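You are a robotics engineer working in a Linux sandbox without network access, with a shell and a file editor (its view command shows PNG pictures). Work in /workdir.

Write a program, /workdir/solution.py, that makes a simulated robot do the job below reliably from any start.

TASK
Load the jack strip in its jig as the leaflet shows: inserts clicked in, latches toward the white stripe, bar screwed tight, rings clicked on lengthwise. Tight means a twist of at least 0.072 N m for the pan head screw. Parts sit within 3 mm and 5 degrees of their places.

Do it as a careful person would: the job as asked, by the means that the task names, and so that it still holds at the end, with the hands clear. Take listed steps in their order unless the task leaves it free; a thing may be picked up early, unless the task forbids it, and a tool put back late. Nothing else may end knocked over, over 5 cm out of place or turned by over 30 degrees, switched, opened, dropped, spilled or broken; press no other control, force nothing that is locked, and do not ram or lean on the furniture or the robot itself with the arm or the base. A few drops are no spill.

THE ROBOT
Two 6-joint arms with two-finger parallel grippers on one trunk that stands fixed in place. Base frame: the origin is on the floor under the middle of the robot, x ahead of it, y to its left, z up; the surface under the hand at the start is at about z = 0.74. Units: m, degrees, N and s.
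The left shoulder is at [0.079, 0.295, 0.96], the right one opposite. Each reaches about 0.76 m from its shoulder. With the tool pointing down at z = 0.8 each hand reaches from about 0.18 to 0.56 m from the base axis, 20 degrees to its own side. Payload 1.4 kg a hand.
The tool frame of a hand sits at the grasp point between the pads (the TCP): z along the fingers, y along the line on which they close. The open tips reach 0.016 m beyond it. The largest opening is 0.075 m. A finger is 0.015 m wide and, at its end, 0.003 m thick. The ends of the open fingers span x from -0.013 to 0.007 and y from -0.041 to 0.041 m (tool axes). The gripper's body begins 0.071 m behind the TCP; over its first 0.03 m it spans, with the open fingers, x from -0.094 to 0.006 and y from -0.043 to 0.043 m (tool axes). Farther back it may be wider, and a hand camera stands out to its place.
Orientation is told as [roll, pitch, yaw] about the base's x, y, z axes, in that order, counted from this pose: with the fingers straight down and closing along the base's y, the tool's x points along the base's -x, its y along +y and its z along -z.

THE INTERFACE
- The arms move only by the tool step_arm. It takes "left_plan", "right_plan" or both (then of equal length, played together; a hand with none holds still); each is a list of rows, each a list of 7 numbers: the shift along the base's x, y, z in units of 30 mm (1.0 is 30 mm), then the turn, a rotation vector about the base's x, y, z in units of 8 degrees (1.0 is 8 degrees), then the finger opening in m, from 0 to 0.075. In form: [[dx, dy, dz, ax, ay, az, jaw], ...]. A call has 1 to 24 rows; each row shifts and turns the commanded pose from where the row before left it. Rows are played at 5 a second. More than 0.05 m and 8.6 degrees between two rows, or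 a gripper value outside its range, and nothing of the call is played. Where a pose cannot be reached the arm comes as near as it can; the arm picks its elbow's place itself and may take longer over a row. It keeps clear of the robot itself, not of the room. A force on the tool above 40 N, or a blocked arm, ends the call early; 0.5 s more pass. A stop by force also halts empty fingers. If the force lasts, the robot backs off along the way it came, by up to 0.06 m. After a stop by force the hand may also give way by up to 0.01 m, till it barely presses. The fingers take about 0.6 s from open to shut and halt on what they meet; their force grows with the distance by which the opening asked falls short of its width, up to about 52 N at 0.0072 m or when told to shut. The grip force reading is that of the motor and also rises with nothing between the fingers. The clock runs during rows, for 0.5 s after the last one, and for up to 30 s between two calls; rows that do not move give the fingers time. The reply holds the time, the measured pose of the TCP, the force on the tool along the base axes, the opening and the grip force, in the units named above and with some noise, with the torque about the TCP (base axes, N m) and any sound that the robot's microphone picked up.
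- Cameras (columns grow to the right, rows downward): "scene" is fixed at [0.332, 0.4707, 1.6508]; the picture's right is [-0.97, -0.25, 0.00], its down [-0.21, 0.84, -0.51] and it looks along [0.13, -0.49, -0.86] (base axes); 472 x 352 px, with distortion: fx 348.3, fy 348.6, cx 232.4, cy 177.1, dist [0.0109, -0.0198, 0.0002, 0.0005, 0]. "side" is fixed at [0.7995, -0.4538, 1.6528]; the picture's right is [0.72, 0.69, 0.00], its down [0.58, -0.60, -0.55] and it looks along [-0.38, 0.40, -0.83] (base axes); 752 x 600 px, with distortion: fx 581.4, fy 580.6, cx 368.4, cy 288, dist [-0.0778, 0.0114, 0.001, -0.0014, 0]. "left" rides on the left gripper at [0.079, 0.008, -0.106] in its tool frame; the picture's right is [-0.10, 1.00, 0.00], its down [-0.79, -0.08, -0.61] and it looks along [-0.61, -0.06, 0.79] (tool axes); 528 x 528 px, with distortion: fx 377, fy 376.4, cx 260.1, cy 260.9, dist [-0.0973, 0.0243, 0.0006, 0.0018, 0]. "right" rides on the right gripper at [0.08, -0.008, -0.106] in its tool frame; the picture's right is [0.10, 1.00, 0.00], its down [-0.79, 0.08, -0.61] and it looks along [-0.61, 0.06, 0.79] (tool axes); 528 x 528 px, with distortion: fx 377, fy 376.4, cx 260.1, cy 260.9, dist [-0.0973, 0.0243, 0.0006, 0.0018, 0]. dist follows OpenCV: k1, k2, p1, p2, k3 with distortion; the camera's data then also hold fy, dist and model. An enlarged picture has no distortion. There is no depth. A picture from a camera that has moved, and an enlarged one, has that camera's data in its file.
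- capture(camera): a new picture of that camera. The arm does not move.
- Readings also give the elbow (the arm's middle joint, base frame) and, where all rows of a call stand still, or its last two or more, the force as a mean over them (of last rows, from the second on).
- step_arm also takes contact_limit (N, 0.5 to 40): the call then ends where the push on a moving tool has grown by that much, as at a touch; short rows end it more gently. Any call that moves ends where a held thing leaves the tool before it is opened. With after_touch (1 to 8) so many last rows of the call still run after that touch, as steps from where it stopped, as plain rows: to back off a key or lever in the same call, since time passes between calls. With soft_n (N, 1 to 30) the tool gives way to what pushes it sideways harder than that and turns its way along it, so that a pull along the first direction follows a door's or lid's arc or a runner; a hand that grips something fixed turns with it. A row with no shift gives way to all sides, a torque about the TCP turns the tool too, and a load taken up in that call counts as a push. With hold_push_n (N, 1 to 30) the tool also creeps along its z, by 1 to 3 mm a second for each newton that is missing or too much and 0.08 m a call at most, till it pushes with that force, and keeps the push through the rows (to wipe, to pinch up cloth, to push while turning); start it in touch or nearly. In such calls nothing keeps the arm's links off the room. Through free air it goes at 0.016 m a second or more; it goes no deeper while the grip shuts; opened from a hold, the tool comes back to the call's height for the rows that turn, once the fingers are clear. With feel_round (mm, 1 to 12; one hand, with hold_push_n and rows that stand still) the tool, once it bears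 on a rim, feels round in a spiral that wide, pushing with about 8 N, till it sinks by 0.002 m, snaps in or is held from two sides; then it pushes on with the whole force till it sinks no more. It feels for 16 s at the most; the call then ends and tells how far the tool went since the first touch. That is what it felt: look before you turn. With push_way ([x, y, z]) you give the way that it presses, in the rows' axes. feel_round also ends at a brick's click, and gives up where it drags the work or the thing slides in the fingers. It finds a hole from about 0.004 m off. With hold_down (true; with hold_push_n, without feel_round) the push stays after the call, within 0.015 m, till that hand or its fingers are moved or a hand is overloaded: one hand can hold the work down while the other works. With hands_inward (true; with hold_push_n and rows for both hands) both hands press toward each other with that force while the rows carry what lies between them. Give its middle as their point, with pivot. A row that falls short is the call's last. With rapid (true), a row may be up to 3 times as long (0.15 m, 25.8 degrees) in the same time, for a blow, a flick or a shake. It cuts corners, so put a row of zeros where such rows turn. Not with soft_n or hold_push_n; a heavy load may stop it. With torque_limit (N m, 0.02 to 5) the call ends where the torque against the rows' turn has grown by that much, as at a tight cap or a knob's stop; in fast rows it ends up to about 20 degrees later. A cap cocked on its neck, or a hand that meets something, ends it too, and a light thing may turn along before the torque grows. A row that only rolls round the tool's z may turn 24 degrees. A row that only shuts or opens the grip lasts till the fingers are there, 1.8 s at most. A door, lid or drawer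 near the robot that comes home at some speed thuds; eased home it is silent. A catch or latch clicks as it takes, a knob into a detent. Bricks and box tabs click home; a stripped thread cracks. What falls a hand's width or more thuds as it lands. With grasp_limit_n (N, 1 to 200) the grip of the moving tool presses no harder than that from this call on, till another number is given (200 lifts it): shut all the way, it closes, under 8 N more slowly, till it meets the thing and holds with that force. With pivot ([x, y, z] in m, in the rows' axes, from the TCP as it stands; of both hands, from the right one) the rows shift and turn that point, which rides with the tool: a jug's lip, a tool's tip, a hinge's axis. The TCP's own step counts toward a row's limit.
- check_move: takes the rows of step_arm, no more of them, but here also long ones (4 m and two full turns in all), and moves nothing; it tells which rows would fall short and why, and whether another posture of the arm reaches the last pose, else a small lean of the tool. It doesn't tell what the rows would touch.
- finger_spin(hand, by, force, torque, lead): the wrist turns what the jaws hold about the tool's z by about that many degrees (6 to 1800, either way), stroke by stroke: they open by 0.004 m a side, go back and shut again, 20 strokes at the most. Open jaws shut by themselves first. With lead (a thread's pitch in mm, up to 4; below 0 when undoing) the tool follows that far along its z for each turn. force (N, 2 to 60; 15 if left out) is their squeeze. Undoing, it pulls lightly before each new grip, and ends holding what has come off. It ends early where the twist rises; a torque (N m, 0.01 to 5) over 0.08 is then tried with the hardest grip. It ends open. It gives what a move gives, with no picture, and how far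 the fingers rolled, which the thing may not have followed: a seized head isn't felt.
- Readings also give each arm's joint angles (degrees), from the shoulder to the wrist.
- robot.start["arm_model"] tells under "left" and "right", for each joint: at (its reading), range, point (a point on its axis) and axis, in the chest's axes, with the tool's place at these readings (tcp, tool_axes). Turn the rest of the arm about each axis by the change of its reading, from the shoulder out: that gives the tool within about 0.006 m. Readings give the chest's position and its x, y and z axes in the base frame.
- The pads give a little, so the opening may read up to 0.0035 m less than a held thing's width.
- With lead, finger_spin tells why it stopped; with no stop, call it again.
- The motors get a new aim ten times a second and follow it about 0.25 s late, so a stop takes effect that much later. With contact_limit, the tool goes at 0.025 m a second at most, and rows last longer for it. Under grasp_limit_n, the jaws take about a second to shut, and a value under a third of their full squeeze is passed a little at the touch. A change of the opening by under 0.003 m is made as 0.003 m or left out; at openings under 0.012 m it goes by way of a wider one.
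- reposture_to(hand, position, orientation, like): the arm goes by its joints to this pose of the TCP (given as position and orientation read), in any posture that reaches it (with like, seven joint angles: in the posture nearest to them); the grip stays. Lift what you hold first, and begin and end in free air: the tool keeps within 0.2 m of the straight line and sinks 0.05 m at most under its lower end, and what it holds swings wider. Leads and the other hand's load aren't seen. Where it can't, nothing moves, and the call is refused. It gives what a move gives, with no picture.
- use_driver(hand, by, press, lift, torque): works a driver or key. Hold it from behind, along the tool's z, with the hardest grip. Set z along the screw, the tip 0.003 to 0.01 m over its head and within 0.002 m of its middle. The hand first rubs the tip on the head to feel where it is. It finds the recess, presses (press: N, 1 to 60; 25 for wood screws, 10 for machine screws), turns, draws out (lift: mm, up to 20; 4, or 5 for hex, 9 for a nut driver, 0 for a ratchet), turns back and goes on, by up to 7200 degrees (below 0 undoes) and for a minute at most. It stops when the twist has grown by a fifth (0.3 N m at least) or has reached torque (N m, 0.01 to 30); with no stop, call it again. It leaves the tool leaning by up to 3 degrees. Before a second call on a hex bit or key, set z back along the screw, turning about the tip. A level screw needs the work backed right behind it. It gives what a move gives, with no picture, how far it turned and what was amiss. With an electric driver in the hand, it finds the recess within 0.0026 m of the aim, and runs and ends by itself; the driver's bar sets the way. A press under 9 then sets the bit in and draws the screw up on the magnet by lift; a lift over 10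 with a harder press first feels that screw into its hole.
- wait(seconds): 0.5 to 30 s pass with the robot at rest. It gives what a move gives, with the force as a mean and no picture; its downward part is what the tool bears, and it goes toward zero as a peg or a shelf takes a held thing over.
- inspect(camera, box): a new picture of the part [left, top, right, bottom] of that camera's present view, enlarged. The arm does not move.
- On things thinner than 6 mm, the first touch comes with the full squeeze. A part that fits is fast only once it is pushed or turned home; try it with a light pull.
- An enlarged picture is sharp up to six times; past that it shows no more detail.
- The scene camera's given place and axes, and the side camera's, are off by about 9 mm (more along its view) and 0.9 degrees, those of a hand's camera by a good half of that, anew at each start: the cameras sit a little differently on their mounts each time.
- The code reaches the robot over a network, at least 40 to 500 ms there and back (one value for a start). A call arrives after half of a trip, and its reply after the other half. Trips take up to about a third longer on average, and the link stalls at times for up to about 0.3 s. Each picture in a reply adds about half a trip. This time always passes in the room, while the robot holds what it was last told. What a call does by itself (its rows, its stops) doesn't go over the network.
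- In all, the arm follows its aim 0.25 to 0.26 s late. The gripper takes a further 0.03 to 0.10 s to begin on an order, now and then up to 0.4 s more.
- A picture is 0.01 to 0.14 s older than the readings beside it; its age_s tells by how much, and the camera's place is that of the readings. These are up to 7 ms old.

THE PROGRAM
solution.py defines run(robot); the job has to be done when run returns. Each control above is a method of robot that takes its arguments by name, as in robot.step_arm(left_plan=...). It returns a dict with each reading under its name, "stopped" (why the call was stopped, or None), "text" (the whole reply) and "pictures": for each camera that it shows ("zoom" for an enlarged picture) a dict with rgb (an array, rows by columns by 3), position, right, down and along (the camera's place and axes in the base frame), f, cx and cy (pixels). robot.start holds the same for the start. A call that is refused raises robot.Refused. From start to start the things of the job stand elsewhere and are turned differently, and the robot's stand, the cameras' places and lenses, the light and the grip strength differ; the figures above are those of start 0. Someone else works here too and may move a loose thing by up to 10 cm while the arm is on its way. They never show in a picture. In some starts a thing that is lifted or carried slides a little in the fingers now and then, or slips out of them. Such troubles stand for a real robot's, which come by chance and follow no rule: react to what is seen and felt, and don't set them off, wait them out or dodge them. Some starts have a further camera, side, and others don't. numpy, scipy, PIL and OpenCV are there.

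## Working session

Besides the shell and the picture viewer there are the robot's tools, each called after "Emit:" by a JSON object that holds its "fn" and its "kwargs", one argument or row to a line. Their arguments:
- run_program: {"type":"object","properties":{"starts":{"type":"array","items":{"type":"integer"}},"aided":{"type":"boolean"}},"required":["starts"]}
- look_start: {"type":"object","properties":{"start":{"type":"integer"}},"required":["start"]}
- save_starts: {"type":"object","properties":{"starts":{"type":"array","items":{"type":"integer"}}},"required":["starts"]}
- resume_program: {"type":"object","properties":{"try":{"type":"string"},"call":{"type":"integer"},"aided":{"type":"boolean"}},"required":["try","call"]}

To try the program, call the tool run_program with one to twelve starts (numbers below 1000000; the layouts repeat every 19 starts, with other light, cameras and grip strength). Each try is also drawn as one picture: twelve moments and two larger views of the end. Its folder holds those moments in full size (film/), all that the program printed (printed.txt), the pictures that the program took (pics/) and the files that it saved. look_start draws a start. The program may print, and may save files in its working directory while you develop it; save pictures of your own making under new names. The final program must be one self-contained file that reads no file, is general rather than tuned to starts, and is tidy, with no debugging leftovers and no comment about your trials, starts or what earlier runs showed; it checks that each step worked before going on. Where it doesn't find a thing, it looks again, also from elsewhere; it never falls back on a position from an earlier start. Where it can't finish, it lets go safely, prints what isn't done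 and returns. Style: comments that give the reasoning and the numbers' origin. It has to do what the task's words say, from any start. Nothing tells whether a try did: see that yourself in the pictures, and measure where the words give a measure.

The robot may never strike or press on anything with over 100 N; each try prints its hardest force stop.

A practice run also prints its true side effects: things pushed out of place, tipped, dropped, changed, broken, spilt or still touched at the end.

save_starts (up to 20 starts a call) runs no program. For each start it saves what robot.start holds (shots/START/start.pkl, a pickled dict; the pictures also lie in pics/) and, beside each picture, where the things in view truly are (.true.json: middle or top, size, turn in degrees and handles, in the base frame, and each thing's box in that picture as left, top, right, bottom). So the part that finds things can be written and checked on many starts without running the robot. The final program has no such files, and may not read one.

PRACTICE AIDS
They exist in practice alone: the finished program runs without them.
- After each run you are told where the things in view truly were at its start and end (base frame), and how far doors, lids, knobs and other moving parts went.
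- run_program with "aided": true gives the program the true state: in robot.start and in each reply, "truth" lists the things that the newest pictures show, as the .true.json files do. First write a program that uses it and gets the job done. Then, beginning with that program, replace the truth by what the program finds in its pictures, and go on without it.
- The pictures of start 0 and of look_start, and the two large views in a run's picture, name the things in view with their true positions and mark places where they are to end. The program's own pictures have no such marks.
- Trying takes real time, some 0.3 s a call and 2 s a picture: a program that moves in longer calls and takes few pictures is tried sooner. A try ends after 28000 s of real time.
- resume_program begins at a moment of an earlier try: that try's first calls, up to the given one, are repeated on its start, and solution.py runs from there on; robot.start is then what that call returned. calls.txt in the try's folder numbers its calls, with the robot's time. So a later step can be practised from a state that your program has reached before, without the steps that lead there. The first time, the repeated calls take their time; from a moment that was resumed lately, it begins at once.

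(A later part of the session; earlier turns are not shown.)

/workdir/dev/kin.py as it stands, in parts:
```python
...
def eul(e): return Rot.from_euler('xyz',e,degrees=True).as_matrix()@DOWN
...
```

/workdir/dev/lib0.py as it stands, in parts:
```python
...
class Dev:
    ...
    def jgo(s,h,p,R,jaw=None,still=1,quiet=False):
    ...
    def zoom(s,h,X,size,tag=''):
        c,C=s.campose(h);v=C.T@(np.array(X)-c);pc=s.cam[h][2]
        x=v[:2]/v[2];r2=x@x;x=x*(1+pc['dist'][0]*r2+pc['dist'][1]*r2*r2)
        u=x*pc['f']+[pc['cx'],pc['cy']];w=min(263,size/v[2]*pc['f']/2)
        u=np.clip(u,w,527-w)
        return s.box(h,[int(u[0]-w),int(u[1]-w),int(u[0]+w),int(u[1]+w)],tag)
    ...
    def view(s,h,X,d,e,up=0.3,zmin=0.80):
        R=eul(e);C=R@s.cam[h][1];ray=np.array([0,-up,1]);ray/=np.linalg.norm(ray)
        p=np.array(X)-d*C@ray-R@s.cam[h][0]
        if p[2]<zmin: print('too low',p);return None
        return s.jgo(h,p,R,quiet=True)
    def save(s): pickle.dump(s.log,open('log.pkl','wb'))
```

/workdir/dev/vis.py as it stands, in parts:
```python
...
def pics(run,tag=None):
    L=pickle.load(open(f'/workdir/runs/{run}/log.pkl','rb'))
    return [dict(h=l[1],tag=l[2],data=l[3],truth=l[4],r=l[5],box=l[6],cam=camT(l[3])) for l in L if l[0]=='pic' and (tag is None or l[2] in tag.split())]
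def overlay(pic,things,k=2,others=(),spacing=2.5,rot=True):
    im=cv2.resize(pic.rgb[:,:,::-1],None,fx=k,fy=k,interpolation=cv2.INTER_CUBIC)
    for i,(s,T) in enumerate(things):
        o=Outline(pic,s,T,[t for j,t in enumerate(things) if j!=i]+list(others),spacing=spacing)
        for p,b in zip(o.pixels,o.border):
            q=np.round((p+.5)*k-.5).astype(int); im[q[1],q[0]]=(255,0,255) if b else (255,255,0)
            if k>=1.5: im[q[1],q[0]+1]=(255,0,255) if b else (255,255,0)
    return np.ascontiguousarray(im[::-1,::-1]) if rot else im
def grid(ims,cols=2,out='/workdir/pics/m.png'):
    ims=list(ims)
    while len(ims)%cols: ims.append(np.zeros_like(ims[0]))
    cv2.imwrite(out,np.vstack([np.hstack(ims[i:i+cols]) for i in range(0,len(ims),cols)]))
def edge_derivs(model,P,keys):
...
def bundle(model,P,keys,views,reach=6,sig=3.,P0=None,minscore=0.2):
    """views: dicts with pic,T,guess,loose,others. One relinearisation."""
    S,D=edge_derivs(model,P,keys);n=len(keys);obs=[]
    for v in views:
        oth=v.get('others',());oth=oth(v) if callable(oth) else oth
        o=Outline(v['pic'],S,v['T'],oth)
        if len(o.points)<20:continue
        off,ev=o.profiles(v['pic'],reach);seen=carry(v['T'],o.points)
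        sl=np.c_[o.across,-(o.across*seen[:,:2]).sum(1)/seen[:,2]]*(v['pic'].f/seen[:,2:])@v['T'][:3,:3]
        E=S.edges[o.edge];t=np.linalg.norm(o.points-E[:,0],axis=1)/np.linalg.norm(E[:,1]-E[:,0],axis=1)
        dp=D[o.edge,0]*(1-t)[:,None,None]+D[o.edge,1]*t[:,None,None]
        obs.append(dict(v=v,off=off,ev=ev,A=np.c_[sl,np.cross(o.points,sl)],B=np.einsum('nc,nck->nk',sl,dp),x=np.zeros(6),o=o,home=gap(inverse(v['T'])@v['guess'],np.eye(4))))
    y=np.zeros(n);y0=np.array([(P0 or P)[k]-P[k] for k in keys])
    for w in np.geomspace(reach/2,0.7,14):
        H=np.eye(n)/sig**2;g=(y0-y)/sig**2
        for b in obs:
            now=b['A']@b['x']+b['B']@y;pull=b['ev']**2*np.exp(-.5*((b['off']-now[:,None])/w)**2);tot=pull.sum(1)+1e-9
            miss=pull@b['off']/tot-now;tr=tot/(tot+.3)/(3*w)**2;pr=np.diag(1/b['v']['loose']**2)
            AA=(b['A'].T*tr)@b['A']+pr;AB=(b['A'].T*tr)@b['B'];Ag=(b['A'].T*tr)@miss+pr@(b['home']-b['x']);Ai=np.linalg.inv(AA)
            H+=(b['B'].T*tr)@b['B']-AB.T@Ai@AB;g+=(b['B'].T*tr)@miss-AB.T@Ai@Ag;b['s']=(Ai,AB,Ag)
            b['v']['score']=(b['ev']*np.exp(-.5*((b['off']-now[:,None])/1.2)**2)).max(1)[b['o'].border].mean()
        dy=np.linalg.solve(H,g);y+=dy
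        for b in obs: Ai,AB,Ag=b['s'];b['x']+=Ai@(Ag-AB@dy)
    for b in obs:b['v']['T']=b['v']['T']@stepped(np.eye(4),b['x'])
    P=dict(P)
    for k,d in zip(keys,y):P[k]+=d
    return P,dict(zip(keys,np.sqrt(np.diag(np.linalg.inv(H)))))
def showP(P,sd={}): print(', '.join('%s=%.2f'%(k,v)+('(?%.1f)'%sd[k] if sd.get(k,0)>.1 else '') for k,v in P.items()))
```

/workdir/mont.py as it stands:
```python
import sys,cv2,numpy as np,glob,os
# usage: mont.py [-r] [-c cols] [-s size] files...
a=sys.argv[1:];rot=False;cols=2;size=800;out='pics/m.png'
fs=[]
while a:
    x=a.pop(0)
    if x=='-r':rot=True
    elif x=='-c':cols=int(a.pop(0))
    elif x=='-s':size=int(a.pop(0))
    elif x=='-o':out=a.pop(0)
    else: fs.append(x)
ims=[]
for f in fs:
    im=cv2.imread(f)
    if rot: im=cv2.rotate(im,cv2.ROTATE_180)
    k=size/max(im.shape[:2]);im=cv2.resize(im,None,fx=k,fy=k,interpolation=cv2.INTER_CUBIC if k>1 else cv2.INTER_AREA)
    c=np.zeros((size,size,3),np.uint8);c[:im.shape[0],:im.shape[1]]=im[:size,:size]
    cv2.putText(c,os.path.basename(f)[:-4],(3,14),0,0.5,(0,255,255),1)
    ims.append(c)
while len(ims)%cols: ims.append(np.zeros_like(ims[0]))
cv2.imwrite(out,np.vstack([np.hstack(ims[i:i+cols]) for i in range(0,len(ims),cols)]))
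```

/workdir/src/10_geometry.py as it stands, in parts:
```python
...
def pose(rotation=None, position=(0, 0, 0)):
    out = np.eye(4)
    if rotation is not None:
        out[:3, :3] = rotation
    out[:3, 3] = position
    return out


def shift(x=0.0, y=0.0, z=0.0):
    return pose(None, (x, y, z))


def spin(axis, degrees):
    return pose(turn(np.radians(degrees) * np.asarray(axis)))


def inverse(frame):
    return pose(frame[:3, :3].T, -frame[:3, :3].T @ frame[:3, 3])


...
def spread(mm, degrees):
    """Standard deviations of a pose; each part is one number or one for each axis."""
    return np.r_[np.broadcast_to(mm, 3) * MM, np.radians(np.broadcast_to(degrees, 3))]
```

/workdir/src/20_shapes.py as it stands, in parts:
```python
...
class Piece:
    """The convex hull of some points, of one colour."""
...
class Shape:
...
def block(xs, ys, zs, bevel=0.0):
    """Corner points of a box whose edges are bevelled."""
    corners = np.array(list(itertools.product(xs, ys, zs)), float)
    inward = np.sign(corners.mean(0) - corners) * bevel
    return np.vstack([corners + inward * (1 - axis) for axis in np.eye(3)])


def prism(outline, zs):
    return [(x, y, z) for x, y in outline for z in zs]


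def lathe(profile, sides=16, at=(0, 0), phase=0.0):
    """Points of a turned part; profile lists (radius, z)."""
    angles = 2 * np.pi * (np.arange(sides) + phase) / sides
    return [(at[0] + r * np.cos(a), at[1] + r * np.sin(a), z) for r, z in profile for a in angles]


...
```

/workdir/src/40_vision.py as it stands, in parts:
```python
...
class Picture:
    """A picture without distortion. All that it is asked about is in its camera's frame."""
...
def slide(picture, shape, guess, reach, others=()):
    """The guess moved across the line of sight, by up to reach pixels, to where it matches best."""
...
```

View /workdir/pics/m.png

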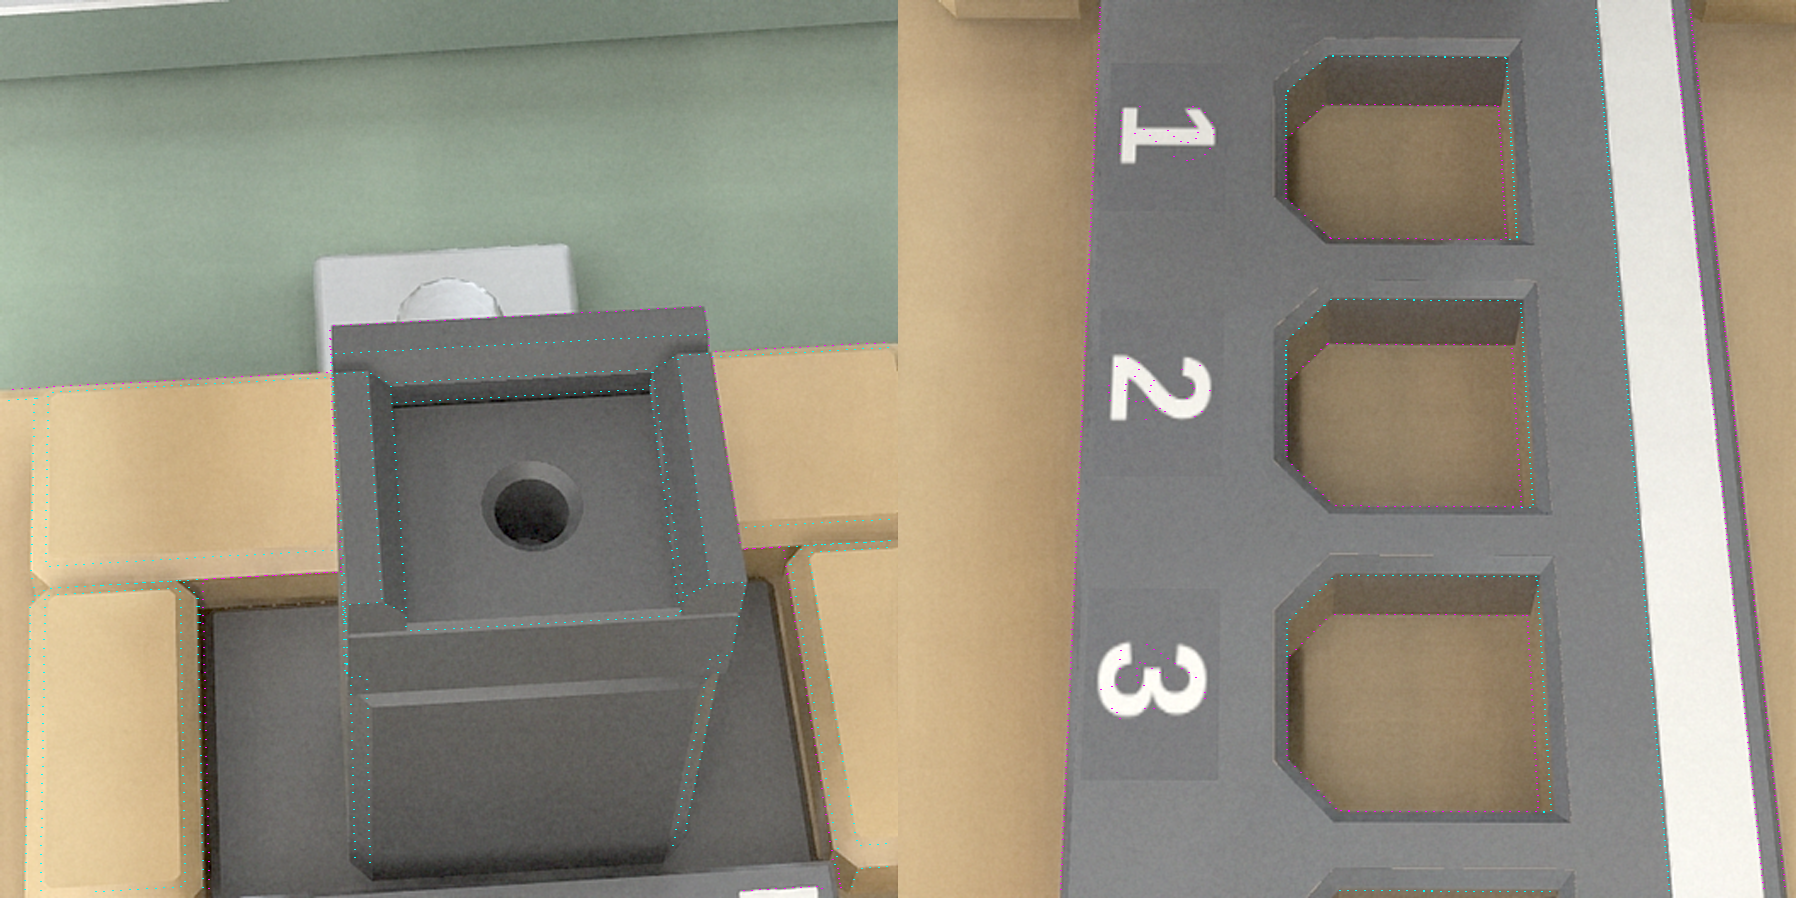

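```bash
cd /workdir; cat >> src/20_shapes.py <<'E'
def pierced(xs, ys, at, profile, paint, sides=16, phase=0.0):
    """A plate round a hole, as convex sectors; profile lists the hole's (radius, z)."""
    heights = [min(z for _, z in profile), max(z for _, z in profile)]
    low, high = np.array([min(xs), min(ys)]) - at, np.array([max(xs), max(ys)]) - at
    corners = np.array(list(itertools.product(xs, ys))) - np.array(at, float)
    pieces = []
    for k in range(sides):
        angles = 2 * np.pi * (np.array([k, k + 1]) + phase) / sides
        ways = np.c_[np.cos(angles), np.sin(angles)] + 1e-12
        rim = [way * np.where(way > 0, high / way, low / way).min() for way in ways]
        rim += [c for c in corners if (np.arctan2(c[1], c[0]) - angles[0]) % (2 * np.pi) < 2 * np.pi / sides]
        wall = [(*(at + r * way), z) for way in ways for r, z in profile]
        pieces.append(Piece(wall + prism(np.add(rim, at), heights), paint))
    return pieces


E
cat > dev/mins.py <<'E'
from vis import *
I0=dict(bx0=10.,bx1=10.,by=8.,nz=8.,nx=8.,ny=7.25,cut=3.1,bev=0.8,lw=4.5,lz0=8.2,lz1=18.,lo0=.2,lo1=1.1)
J0=dict(I0,bt=28.8,tt=30.,tp=4.1,tx=1.4,ty0=3.,ty1=7.6,tb=.45,dz=29.2)
F0=dict(I0,bt=31.,tt=32.,tx=4.,ty0=.6,ty1=6.4,tb=.4)
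C0=dict(I0,bt=20.,tt=34.,nr=6.3,nt=22.5,br=4.6,bb=1.2,wr=2.9,ph=0.,ph2=0.,nb=.7)
def ins(P,paint):
    g=type('G',(),P);ps=[]
    def add(pts,paint,**k): ps.append(Piece(pts,paint,**k))
    add(block((-g.bx0,g.bx1),(-g.by,g.by),(g.nz,g.bt),g.bev),paint)
    add(prism([(g.nx,g.ny),(g.nx,-g.ny),(-g.nx+g.cut,g.ny),(-g.nx+g.cut,-g.ny),(-g.nx,g.ny-g.cut),(-g.nx,-g.ny+g.cut)],(0,g.nz+1)),paint)
    add([(g.bx1+x,y,z) for y in(-g.lw,g.lw) for x,z in((-1,g.lz0),(g.lo0,g.lz0),(g.lo1,g.lz1),(-1,g.lz1))],paint)
    for s in(-1,1):
        if 'tp' in P:
            for k in range(-2,3): add(block((k*g.tp-g.tx,k*g.tp+g.tx),(s*g.ty0,s*g.ty1),(g.bt-1,g.tt),g.tb),'white')
            add(block((-2*g.tp,2*g.tp),(s*(g.ty0+.2),s*(g.ty1-.2)),(g.bt-1,g.dz)),'black')
        elif 'tx' in P: add(block((-g.tx,g.tx),(s*g.ty0,s*g.ty1),(g.bt-1,g.tt),g.tb),'white')
    if 'nr' in P:
        add(lathe([(g.nr,g.bt-1),(g.nr,g.nt-g.nb),(g.nr-g.nb,g.nt)],6,phase=g.ph),'brass')
        add(lathe([(g.br,g.bt),(g.br,g.tt-.2-g.bb),(g.br-g.bb,g.tt-.2)],10,phase=g.ph2),'brass')
        add(lathe([(g.wr,g.bt),(g.wr,g.tt)],10,phase=g.ph2),'white')
    return Shape(ps)
if __name__=='__main__':
  ims=[]
  A=pics('003_start0')
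  for P,paint,sets in((J0,'red',[('red','left',(.443,.278),86)]),(J0,'blue',[('blue','left',(.405,.258),-94),('blue','right',(.368,-.307),1)]),(F0,'green',[('green','right',(.481,-.373),-111)]),(dict(C0,ph=.5,ph2=.5),'white',[('white','left',(.541,.343),-69)])):
    model=lambda P:ins(P,paint);S=model(P);views=[];Pi=P
    for tag,h,xy,yaw in sets:
        for a in A:
            if a['tag']!=tag or a['h']!=h:continue
            pic=Picture(a['data']);g=inverse(a['cam'])@shift(*xy,.74)@spin(Z,yaw+90)
            g2,sc=slide(pic,S,g,200);g2,sc=slide(pic,S,g2,24)
            f=Fit(pic,S,g2,spread(6,3),reaches=(24,16,8,4))
            views.append(dict(pic=pic,T=f.frame,guess=f.frame,loose=spread(30,10),score=f.score))
    for reach in(8,6,4,4,3):
        P,sd=bundle(model,P,[k for k in P if k not in('by','ph','ph2')],views,reach,sig=1,P0=Pi)
    print(paint,np.array([v['score'] for v in views]));showP(P,sd)
    S=model(P);ims+=[overlay(v['pic'],[(S,v['T'])],1,spacing=3) for v in views[-4:][::2]]
  grid(ims,4)
E
cd dev; time python3 mins.py
```

```text
red [0.73 0.64 0.62 0.43]
bx0=10.23, bx1=10.24, by=8.00, nz=7.23(?0.1), nx=7.84(?0.1), ny=7.08, cut=2.89(?0.2), bev=0.98, lw=4.40, lz0=8.25(?1.0), lz1=17.58(?0.2), lo0=0.06(?0.1), lo1=1.32, bt=28.73(?0.1), tt=29.54(?0.2), tp=4.11, tx=1.52, ty0=2.82, ty1=7.73, tb=-0.01, dz=28.81(?0.2)
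blue [0.7  0.6  0.61 0.66 0.68 0.62 0.63 0.63]
bx0=10.22, bx1=10.26, by=8.00, nz=7.19, nx=7.85, ny=7.09, cut=2.99, bev=1.00, lw=4.08(?0.1), lz0=8.19(?1.0), lz1=17.48(?0.2), lo0=0.35(?0.2), lo1=1.30, bt=28.74, tt=29.50, tp=4.09, tx=1.50, ty0=2.82, ty1=7.70, tb=-0.01, dz=28.80(?0.1)
green [0.62 0.72 0.61 0.67]
bx0=10.26, bx1=10.23, by=8.00, nz=7.21(?0.1), nx=7.85, ny=7.07, cut=2.93, bev=1.00, lw=4.48(?0.7), lz0=8.19(?1.0), lz1=18.05(?0.8), lo0=0.29(?0.2), lo1=1.29(?0.1), bt=30.74(?0.1), tt=31.81(?0.1), tx=3.96, ty0=0.69, ty1=6.15, tb=0.00
white [0.68 0.78 0.72]
bx0=10.24, bx1=10.25, by=8.00, nz=7.18(?0.1), nx=7.85, ny=7.06, cut=2.92, bev=1.01, lw=4.34, lz0=8.32(?0.4), lz1=17.65(?0.1), lo0=0.36(?0.1), lo1=1.33, bt=18.96(?0.1), tt=32.74(?0.2), nr=6.33, nt=21.88(?0.2), br=4.58, bb=1.15, wr=2.99, ph=0.50, ph2=0.50, nb=0.77
real	0m7.488s
user	0m7.059s
sys	0m0.356s
```

View /workdir/pics/m.png

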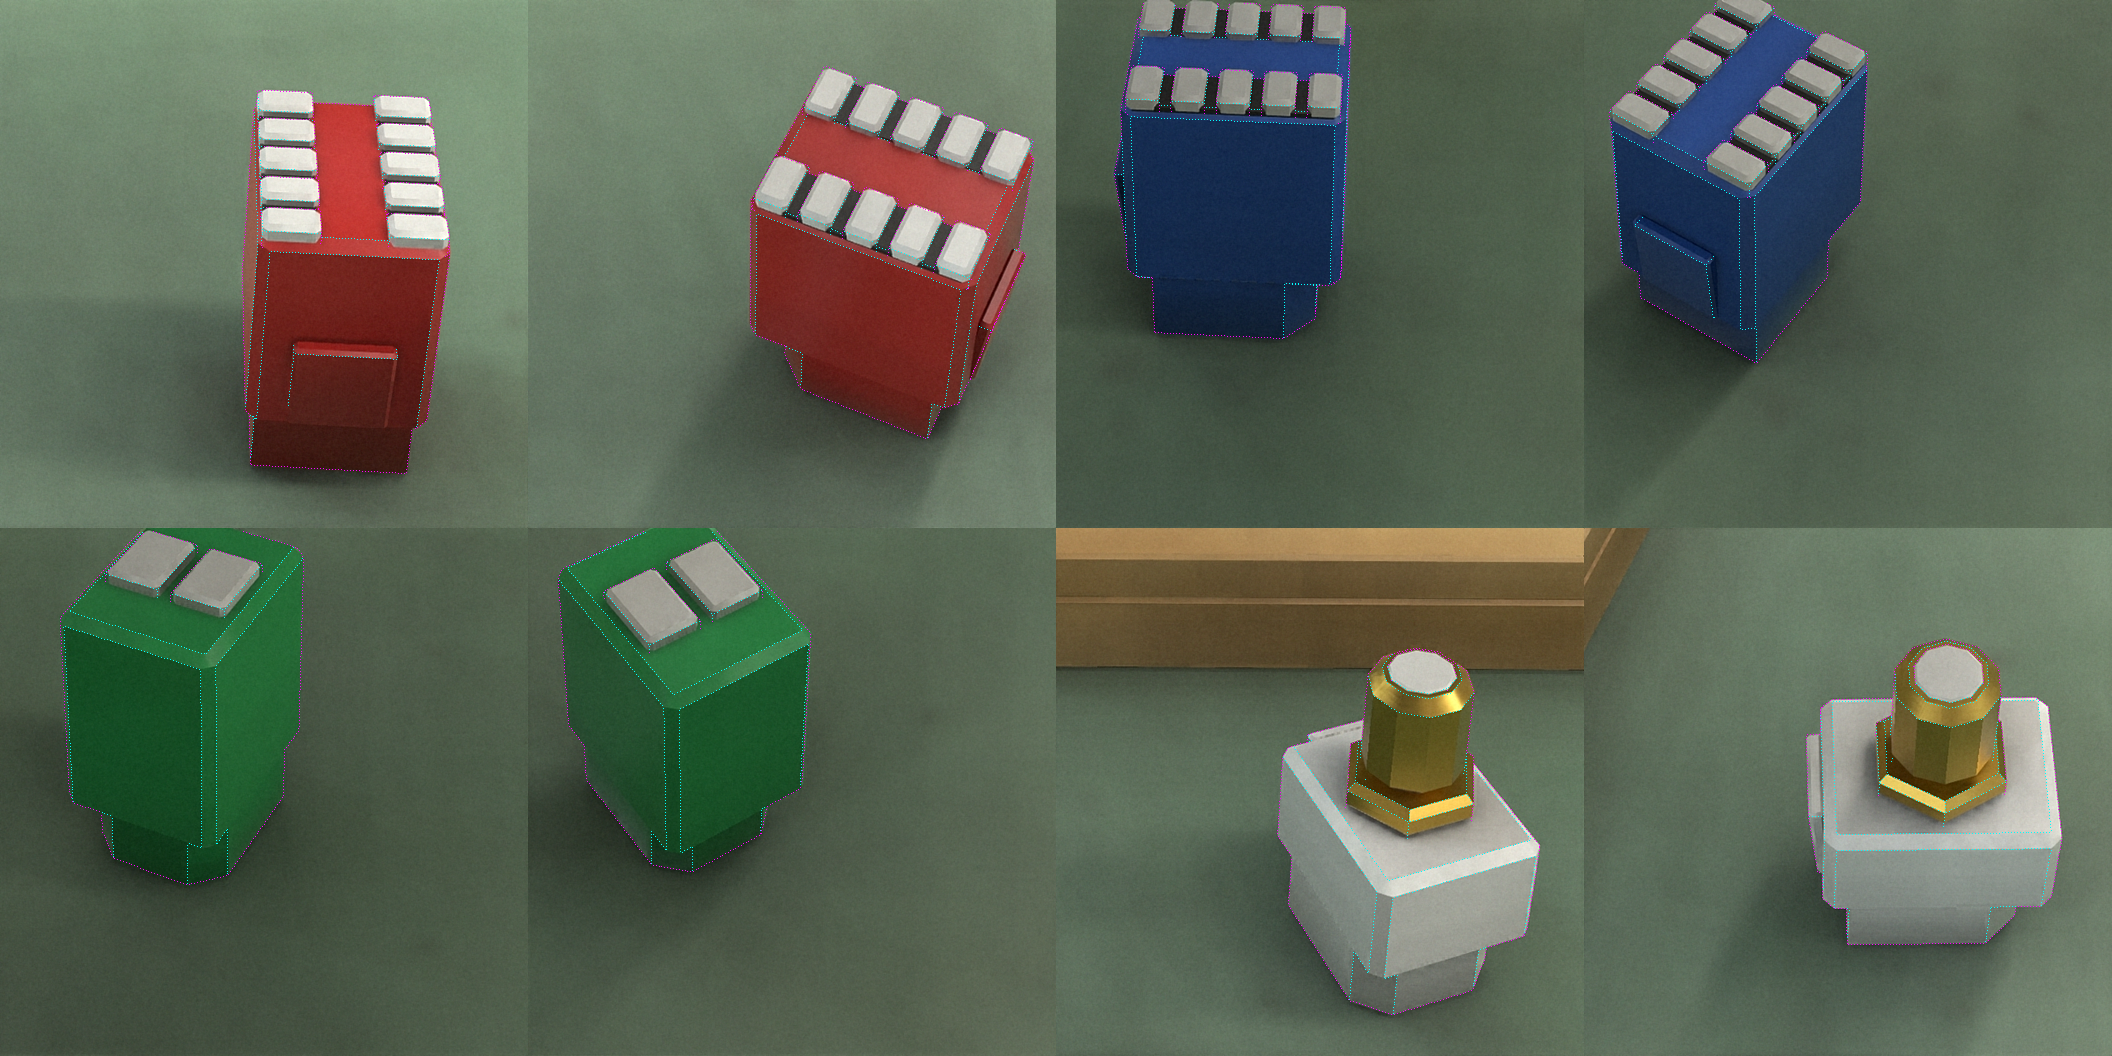

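```bash
cd /workdir
cat > dev/e3.py <<'E'
def run(robot):
    D=Dev(robot)
    T={}
    for t in robot.start['truth']:T.setdefault(t['name'].split()[0],[]).append(t)
    try:
        for h,sg in(('left',1),('right',-1)):
            D.jgo(h,[0.27,0.42*sg,0.95],eul([0,0,0]),quiet=True)
        h='right'
        for X,sz,tag in(([.6,-.245,.765],.06,'ring'),):
            for e in([0,-20,0],[0,-25,40],[20,-20,70],[0,-25,-40],[-15,-20,-80],[-15,10,-90]):
                if D.view(h,X,0.21,e,0.15,.815):D.zoom(h,X,sz,tag);D.zoom(h,[.6,-.27,.75],.16,'rblock')
        X=np.array([0.36,-0.02,0.86])
        D.jgo(h,[0.3,-0.2,0.9],eul([0,0,0]),quiet=True)
        D.jgo(h,X,eul([0,0,0]),jaw=0.03,quiet=True)
        h='left'
        D.jgo(h,[0.36,0.25,0.9],eul([0,-40,-90]),quiet=True)
        for e in([0,-45,-90],[0,-60,-90],[0,-50,-60],[0,-50,-120]):
            if D.view(h,X+[0.01,0,0.01],0.26,e,0.15):D.zoom(h,X+[.01,0,.01],.07,'side');D.zoom(h,X+[0,0,.06],.25,'side2')
        D.jgo(h,[0.36,0.25,0.9],eul([0,-40,-90]),quiet=True)
        D.jgo('right',[0.27,-0.42,0.95],eul([0,0,0]),quiet=True)
        X=[.6,.31,.76]
        for e in([0,-20,0],[0,-35,0],[0,-25,-40],[0,-25,40],[15,10,90]):
            if D.view(h,X,0.2 if e[1]>-30 else .25,e,0.15,.805):D.zoom(h,X,.04,'screw');D.zoom(h,[.6,.335,.75],.16,'sblock')
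        b=T['cable'][0];c=np.array(b['centre']);a=np.radians(b['yaw']);u=np.array([np.cos(a),np.sin(a),0])
        for e in([0,-10,0],[0,0,70],[0,0,-70]):
            if D.view(h,c-.045*u,0.2,e,0.15):D.zoom(h,c-.045*u,.05,'bar')
            if D.view(h,c,0.28,e,0.3):D.zoom(h,c,.27,'bar')
    finally: D.save()
E
cat dev/kin.py dev/lib0.py dev/e3.py > solution.py
```

```text
(no output)
```

Emit:
{"fn": "run_program", "kwargs": {
  "starts": [5],
  "aided": true
}}

```text
start 5: the program ran to its end; ended at 72 s after 48 calls; force stops 0; side effects: none; picture: runs/005_start5/film.png
truly, at the start (base frame, m): cable support bar middle [0.525, 0.188, 0.746], turned -14.0 degrees; blue data jack middle [0.35, 0.286, 0.755], turned -58.0 degrees; yellow phone jack middle [0.432, -0.267, 0.755], turned -81.0 degrees; white coax coupler middle [0.413, 0.362, 0.757], turned -84.0 degrees; blue data jack middle [0.486, -0.22, 0.755], turned -2.0 degrees; green fiber coupler middle [0.421, -0.369, 0.756], turned -69.0 degrees; red alarm jack middle [0.47, 0.257, 0.755], turned 89.0 degrees; blue data jack middle [0.447, 0.314, 0.755], turned -128.0 degrees; white coax coupler middle [0.641, -0.144, 0.757], turned -105.0 degrees; yellow phone jack middle [0.471, -0.324, 0.755], turned 5.0 degrees; green fiber coupler middle [0.541, -0.304, 0.756], turned -78.0 degrees; pan head screw middle [0.6, 0.36, 0.757], turned -90.0 degrees; orange cable ring middle [0.6, -0.245, 0.762], turned 0.0 degrees; pan head screw middle [0.6, 0.31, 0.757], turned -90.0 degrees; orange cable ring middle [0.6, -0.295, 0.762], turned 0.0 degrees; cross screwdriver middle [0.513, -0.453, 0.755], turned -5.0 degrees
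truly, at the end (base frame, m): cable support bar middle [0.525, 0.188, 0.746], turned -14.0 degrees; blue data jack middle [0.35, 0.286, 0.755], turned -58.0 degrees; yellow phone jack middle [0.432, -0.267, 0.755], turned -81.0 degrees; white coax coupler middle [0.413, 0.362, 0.757], turned -84.0 degrees; blue data jack middle [0.486, -0.22, 0.755], turned -2.0 degrees; green fiber coupler middle [0.421, -0.369, 0.756], turned -69.0 degrees; red alarm jack middle [0.47, 0.257, 0.755], turned 89.0 degrees; blue data jack middle [0.447, 0.314, 0.755], turned -128.0 degrees; white coax coupler middle [0.641, -0.144, 0.757], turned -105.0 degrees; yellow phone jack middle [0.471, -0.324, 0.755], turned 5.0 degrees; green fiber coupler middle [0.541, -0.304, 0.756], turned -78.0 degrees; pan head screw middle [0.6, 0.36, 0.757], turned -90.0 degrees; orange cable ring middle [0.6, -0.245, 0.762], turned 0.0 degrees; pan head screw middle [0.6, 0.31, 0.757], turned -90.0 degrees; orange cable ring middle [0.6, -0.295, 0.762], turned 0.0 degrees; jack strip middle [0.505, 0.0, 0.784], turned -90.0 degrees
unreachable [ 0.61091097 -0.29830315  0.82539856] [ -3. 112.  16.  88.  66. -79.]
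unreachable [ 0.60979706 -0.19508714  0.82841124] [ 12.  99.  16.  88. 109.  97.]
unreachable [ 0.61831549 -0.23560983  0.84364241] [-1. 88. 16. 88. 81. 87.]
unreachable [0.43458647 0.08435057 0.91189838] [  17.   46.   61.   87.   42. -110.]
unreachable [0.61685967 0.30419736 0.82847438] [ -7. 101.  16.  88.  82.  81.]
unreachable [0.51907929 0.20769169 0.90128832] [ 16.  58.  36.  86.  90. -54.]
```

```bash
cd /workdir; ls runs/005_start5/pics/*.png > /tmp/l; python3 mont.py -r -c 4 -s 480 $(sed -n '7p;9p;10p;11p;13p;14p;15p;19p;20p;25p;28p;27p' /tmp/l)
```

```text
(no output)
```

View /workdir/pics/m.png

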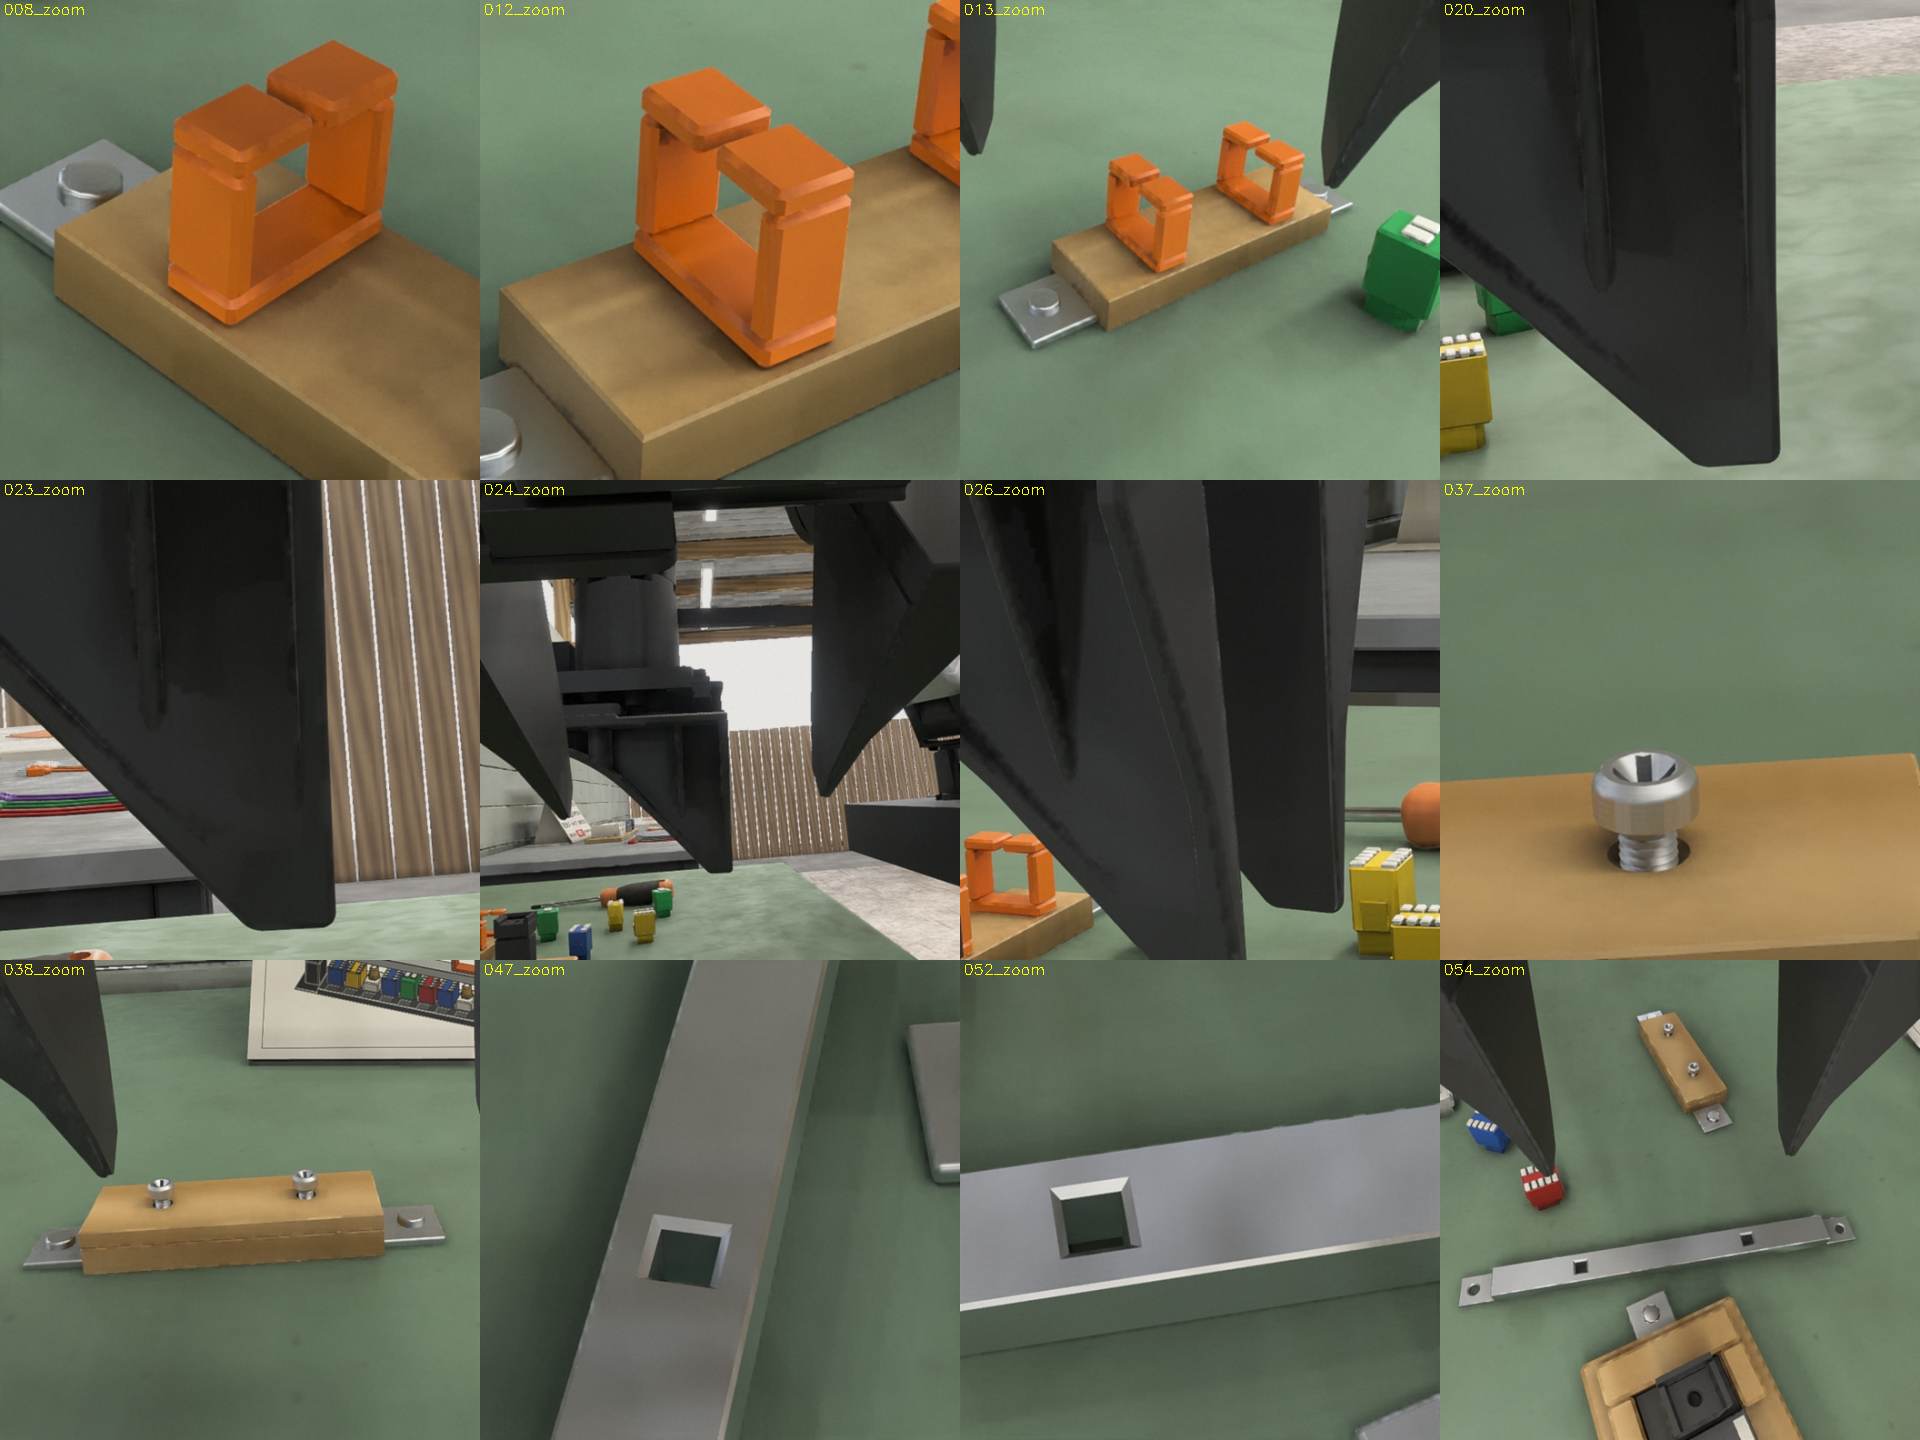

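```bash
cd /workdir; python3 - <<'E'
s=open('dev/vis.py').read()
s=s.replace("""    S,D=edge_derivs(model,P,keys);n=len(keys);obs=[]
    for v in views:
""","""    n=len(keys);obs=[];cache={}
    for v in views:
        kk=v.get('key')
        if kk not in cache: cache[kk]=edge_derivs(model if kk is None else (lambda P:model(P,kk)),P,keys)
        S,D=cache[kk]
""")
open('dev/vis.py','w').write(s)
E
cat >> dev/vis.py <<'E'
def toolT(r,h): return pose(Rotation.from_euler('xyz',r[h+'_orientation'],degrees=True).as_matrix()@FINGERS_DOWN,r[h+'_position'])
U=np.array([1e3,1e3,1e3,57.3,57.3,57.3])
E
cat > dev/mfin.py <<'E'
from vis import *
G0=dict(zt=16.,x1=6.5,x0=-5.,t0=2.8,zk=-4.,t1=7.,sl=1.,g=3.,zb=-50.,t2=24.,r=1.,x2=6.5,rb=1.,t3=5.,t4=10.,y0=0.,e=.7)
def fing(P,op):
    g=type('G',(),P);ps=[]
    def sec(z,t,tb,r=0):
        k=(g.zt-z)/50;yi=g.y0+g.g*k;xf=g.x1+(g.x2-g.x1)*k-r;xb=g.x0-g.sl*(g.zt-z)
        return [(xf,yi,z),(xf,yi+t-g.e,z),(xf-g.e,yi+t,z),(xb,yi,z),(xb,yi+tb,z)]
    for s in(-1,1):
        for pts in(sec(g.zt,g.t0-.5,g.t0-.5,g.r)+sec(g.zt-g.r,g.t0,g.t0)+sec(g.zk,g.t1,g.t3),sec(g.zk,g.t1,g.t3)+sec(g.zb,g.t2,g.t4)):
            ps.append(Piece([(x,s*(y+op*500),z) for x,y,z in pts],'black'))
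    return Shape(ps)
if __name__=='__main__':
    views=[];P=G0
    for run in('004_start1','004_start2','004_start3'):
        for a in pics(run,'fing'):
            h=a['h'];op=a['r'][h+'_opening'];pic=Picture(a['data']);g=inverse(a['cam'])@toolT(a['r'],h);S=fing(P,op)
            g2,_=slide(pic,S,g,40);f=Fit(pic,S,g,spread(4,.5),reaches=(24,12,6),start=g2)
            views.append(dict(pic=pic,T=f.frame,guess=g,loose=spread(4,.4),key=op,h=h,run=run,score=0))
    use=[v for v in views if v['key']>.01]
    for reach in(16,12,8,6,4,4):
        P,sd=bundle(fing,P,[k for k in P if k not in('zt','x1','zb','rb','t3','t4','e')],use,reach,P0=G0);showP(P,sd)
    for v in views:
        f=Fit(v['pic'],fing(P,v['key']),v['guess'],v['loose'],start=v['T']);v['T']=f.frame
        if v['key']>.04 or v['key']<.01:print(v['run'][-1],v['h'][0],v['key'],gap(v['guess'],v['guess']@inverse(v['T'])@v['guess']).round(9)[:0],gap(inverse(v['T']),inverse(v['guess']))*U,round(f.score,2))
    grid([overlay(v['pic'],[(fing(P,v['key']),v['T'])],1.2) for v in [views[i] for i in(0,1,7)]],3)
E
cd dev; time python3 mfin.py
```

```text
zt=16.00, x1=6.50, x0=-4.55(?0.2), t0=3.74, zk=-8.07(?0.3), t1=7.49(?0.1), sl=1.09, g=3.55, zb=-50.00, t2=23.04, r=-1.70(?0.2), x2=4.80(?0.1), rb=1.00, t3=5.00, t4=10.00, y0=-0.47, e=0.70
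zt=16.00, x1=6.50, x0=-4.41(?0.2), t0=4.37, zk=-8.31(?0.2), t1=7.08, sl=1.08, g=3.77, zb=-50.00, t2=23.13, r=0.17(?0.1), x2=3.82(?0.2), rb=1.00, t3=5.00, t4=10.00, y0=-0.58, e=0.70
zt=16.00, x1=6.50, x0=-4.55(?0.2), t0=4.07, zk=-7.48(?0.1), t1=7.23, sl=1.05, g=3.64, zb=-50.00, t2=23.09, r=-1.71(?0.2), x2=4.69(?0.1), rb=1.00, t3=5.00, t4=10.00, y0=-0.49, e=0.70
zt=16.00, x1=6.50, x0=-4.45(?0.2), t0=4.24, zk=-7.98(?0.2), t1=7.02, sl=1.08, g=3.64, zb=-50.00, t2=23.14, r=-0.09(?0.1), x2=4.03(?0.2), rb=1.00, t3=5.00, t4=10.00, y0=-0.60, e=0.70
zt=16.00, x1=6.50, x0=-4.78(?0.3), t0=3.80, zk=-8.00(?0.2), t1=7.08, sl=1.05, g=3.71, zb=-50.00, t2=23.21, r=-0.20(?0.1), x2=3.90(?0.1), rb=1.00, t3=5.00, t4=10.00, y0=-0.60, e=0.70
zt=16.00, x1=6.50, x0=-4.88(?0.2), t0=3.81, zk=-7.91(?0.2), t1=7.07, sl=1.06, g=3.64, zb=-50.00, t2=23.19, r=-0.26(?0.1), x2=4.07(?0.2), rb=1.00, t3=5.00, t4=10.00, y0=-0.57, e=0.70
1 l 0.0749 [] [ 3.34  2.36  9.72  0.23  0.42 -0.06] 0.53
1 l 0.0749 [] [ 3.29  2.37  9.27  0.26  0.55 -0.04] 0.68
1 l 0.0499 [] [ 3.09  2.25 10.64  0.3   0.31 -0.21] 0.56
1 l 0.0499 [] [ 3.54  2.68  9.51  0.35  0.3  -0.02] 0.69
1 l 0.0 [] [10.46  3.02  6.28  0.16 -0.16 -0.08] 0.35
1 l 0.0 [] [12.1   3.26  4.2   0.22 -0.15 -0.08] 0.44
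1 r 0.0749 [] [-5.1   5.43  9.12 -0.53  0.17  0.12] 0.52
1 r 0.0749 [] [-5.64  5.83  8.61 -0.33  0.47  0.11] 0.66
1 r 0.0499 [] [-4.58  5.06  9.29 -0.57 -0.16  0.06] 0.51
1 r 0.0499 [] [-5.1   4.53  9.07 -0.62  0.16 -0.17] 0.68
1 r 0.0 [] [-0.1   5.33  7.19 -0.34  0.08  0.29] 0.3
1 r 0.0 [] [ 0.86  5.19  6.76 -0.34 -0.26  0.26] 0.31
2 l 0.075 [] [ 3.16 -0.23  0.48 -0.21  0.23 -0.13] 0.55
2 l 0.075 [] [ 3.14 -0.26  0.18 -0.17  0.33 -0.16] 0.67
2 l 0.05 [] [ 3.77 -0.35  0.6  -0.16  0.01 -0.17] 0.53
2 l 0.05 [] [ 3.87 -0.57  0.35 -0.18  0.06 -0.19] 0.69
2 l 0.0 [] [ 2.52  0.07  6.87 -0.08  0.01 -0.03] 0.29
2 l 0.0 [] [ 2.55  0.38  7.74 -0.01 -0.28  0.19] 0.35
2 r 0.075 [] [ 3.3   1.05  5.21 -0.06  0.38  0.25] 0.51
2 r 0.075 [] [ 3.18  0.95  4.9  -0.05  0.52  0.24] 0.67
2 r 0.05 [] [ 3.92  1.21  5.25 -0.13  0.18  0.25] 0.52
2 r 0.05 [] [ 3.82  1.25  4.87 -0.02  0.32  0.24] 0.66
2 r 0.0 [] [ 4.72  0.61  8.81 -0.01  0.05 -0.17] 0.28
2 r 0.0 [] [ 5.93  0.57  7.6   0.12 -0.13 -0.18] 0.33
3 l 0.075 [] [-9.81  1.08 10.34  0.08  0.65 -0.18] 0.51
3 l 0.075 [] [-3.45 -1.36  0.21 -0.23  0.06  0.11] 0.31
3 l 0.05 [] [-8.27  1.38  8.87  0.08  0.04 -0.06] 0.47
3 l 0.05 [] [-9.47  0.98 10.1   0.11  0.54 -0.22] 0.66
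3 l 0.0 [] [-0.62  2.19  2.27  0.14  0.05 -0.14] 0.39
3 l 0.0 [] [-0.46  2.12  2.43  0.21 -0.06 -0.22] 0.38
3 r 0.075 [] [ 2.89  3.53 -1.18 -0.21  0.53  0.05] 0.48
3 r 0.075 [] [ 2.93  3.38 -1.33 -0.23  0.61  0.03] 0.61
3 r 0.05 [] [ 3.03  3.07 -0.14 -0.34  0.39 -0.05] 0.52
3 r 0.05 [] [ 3.36  2.88 -1.48 -0.33  0.55 -0.1 ] 0.65
3 r 0.0 [] [ 0.09  4.21  9.76  0.17 -0.06  0.22] 0.23
3 r 0.0 [] [ 1.01  2.57  8.21 -0.32 -0.07 -0.52] 0.3
real	0m9.219s
user	0m8.155s
sys	0m0.896s
```

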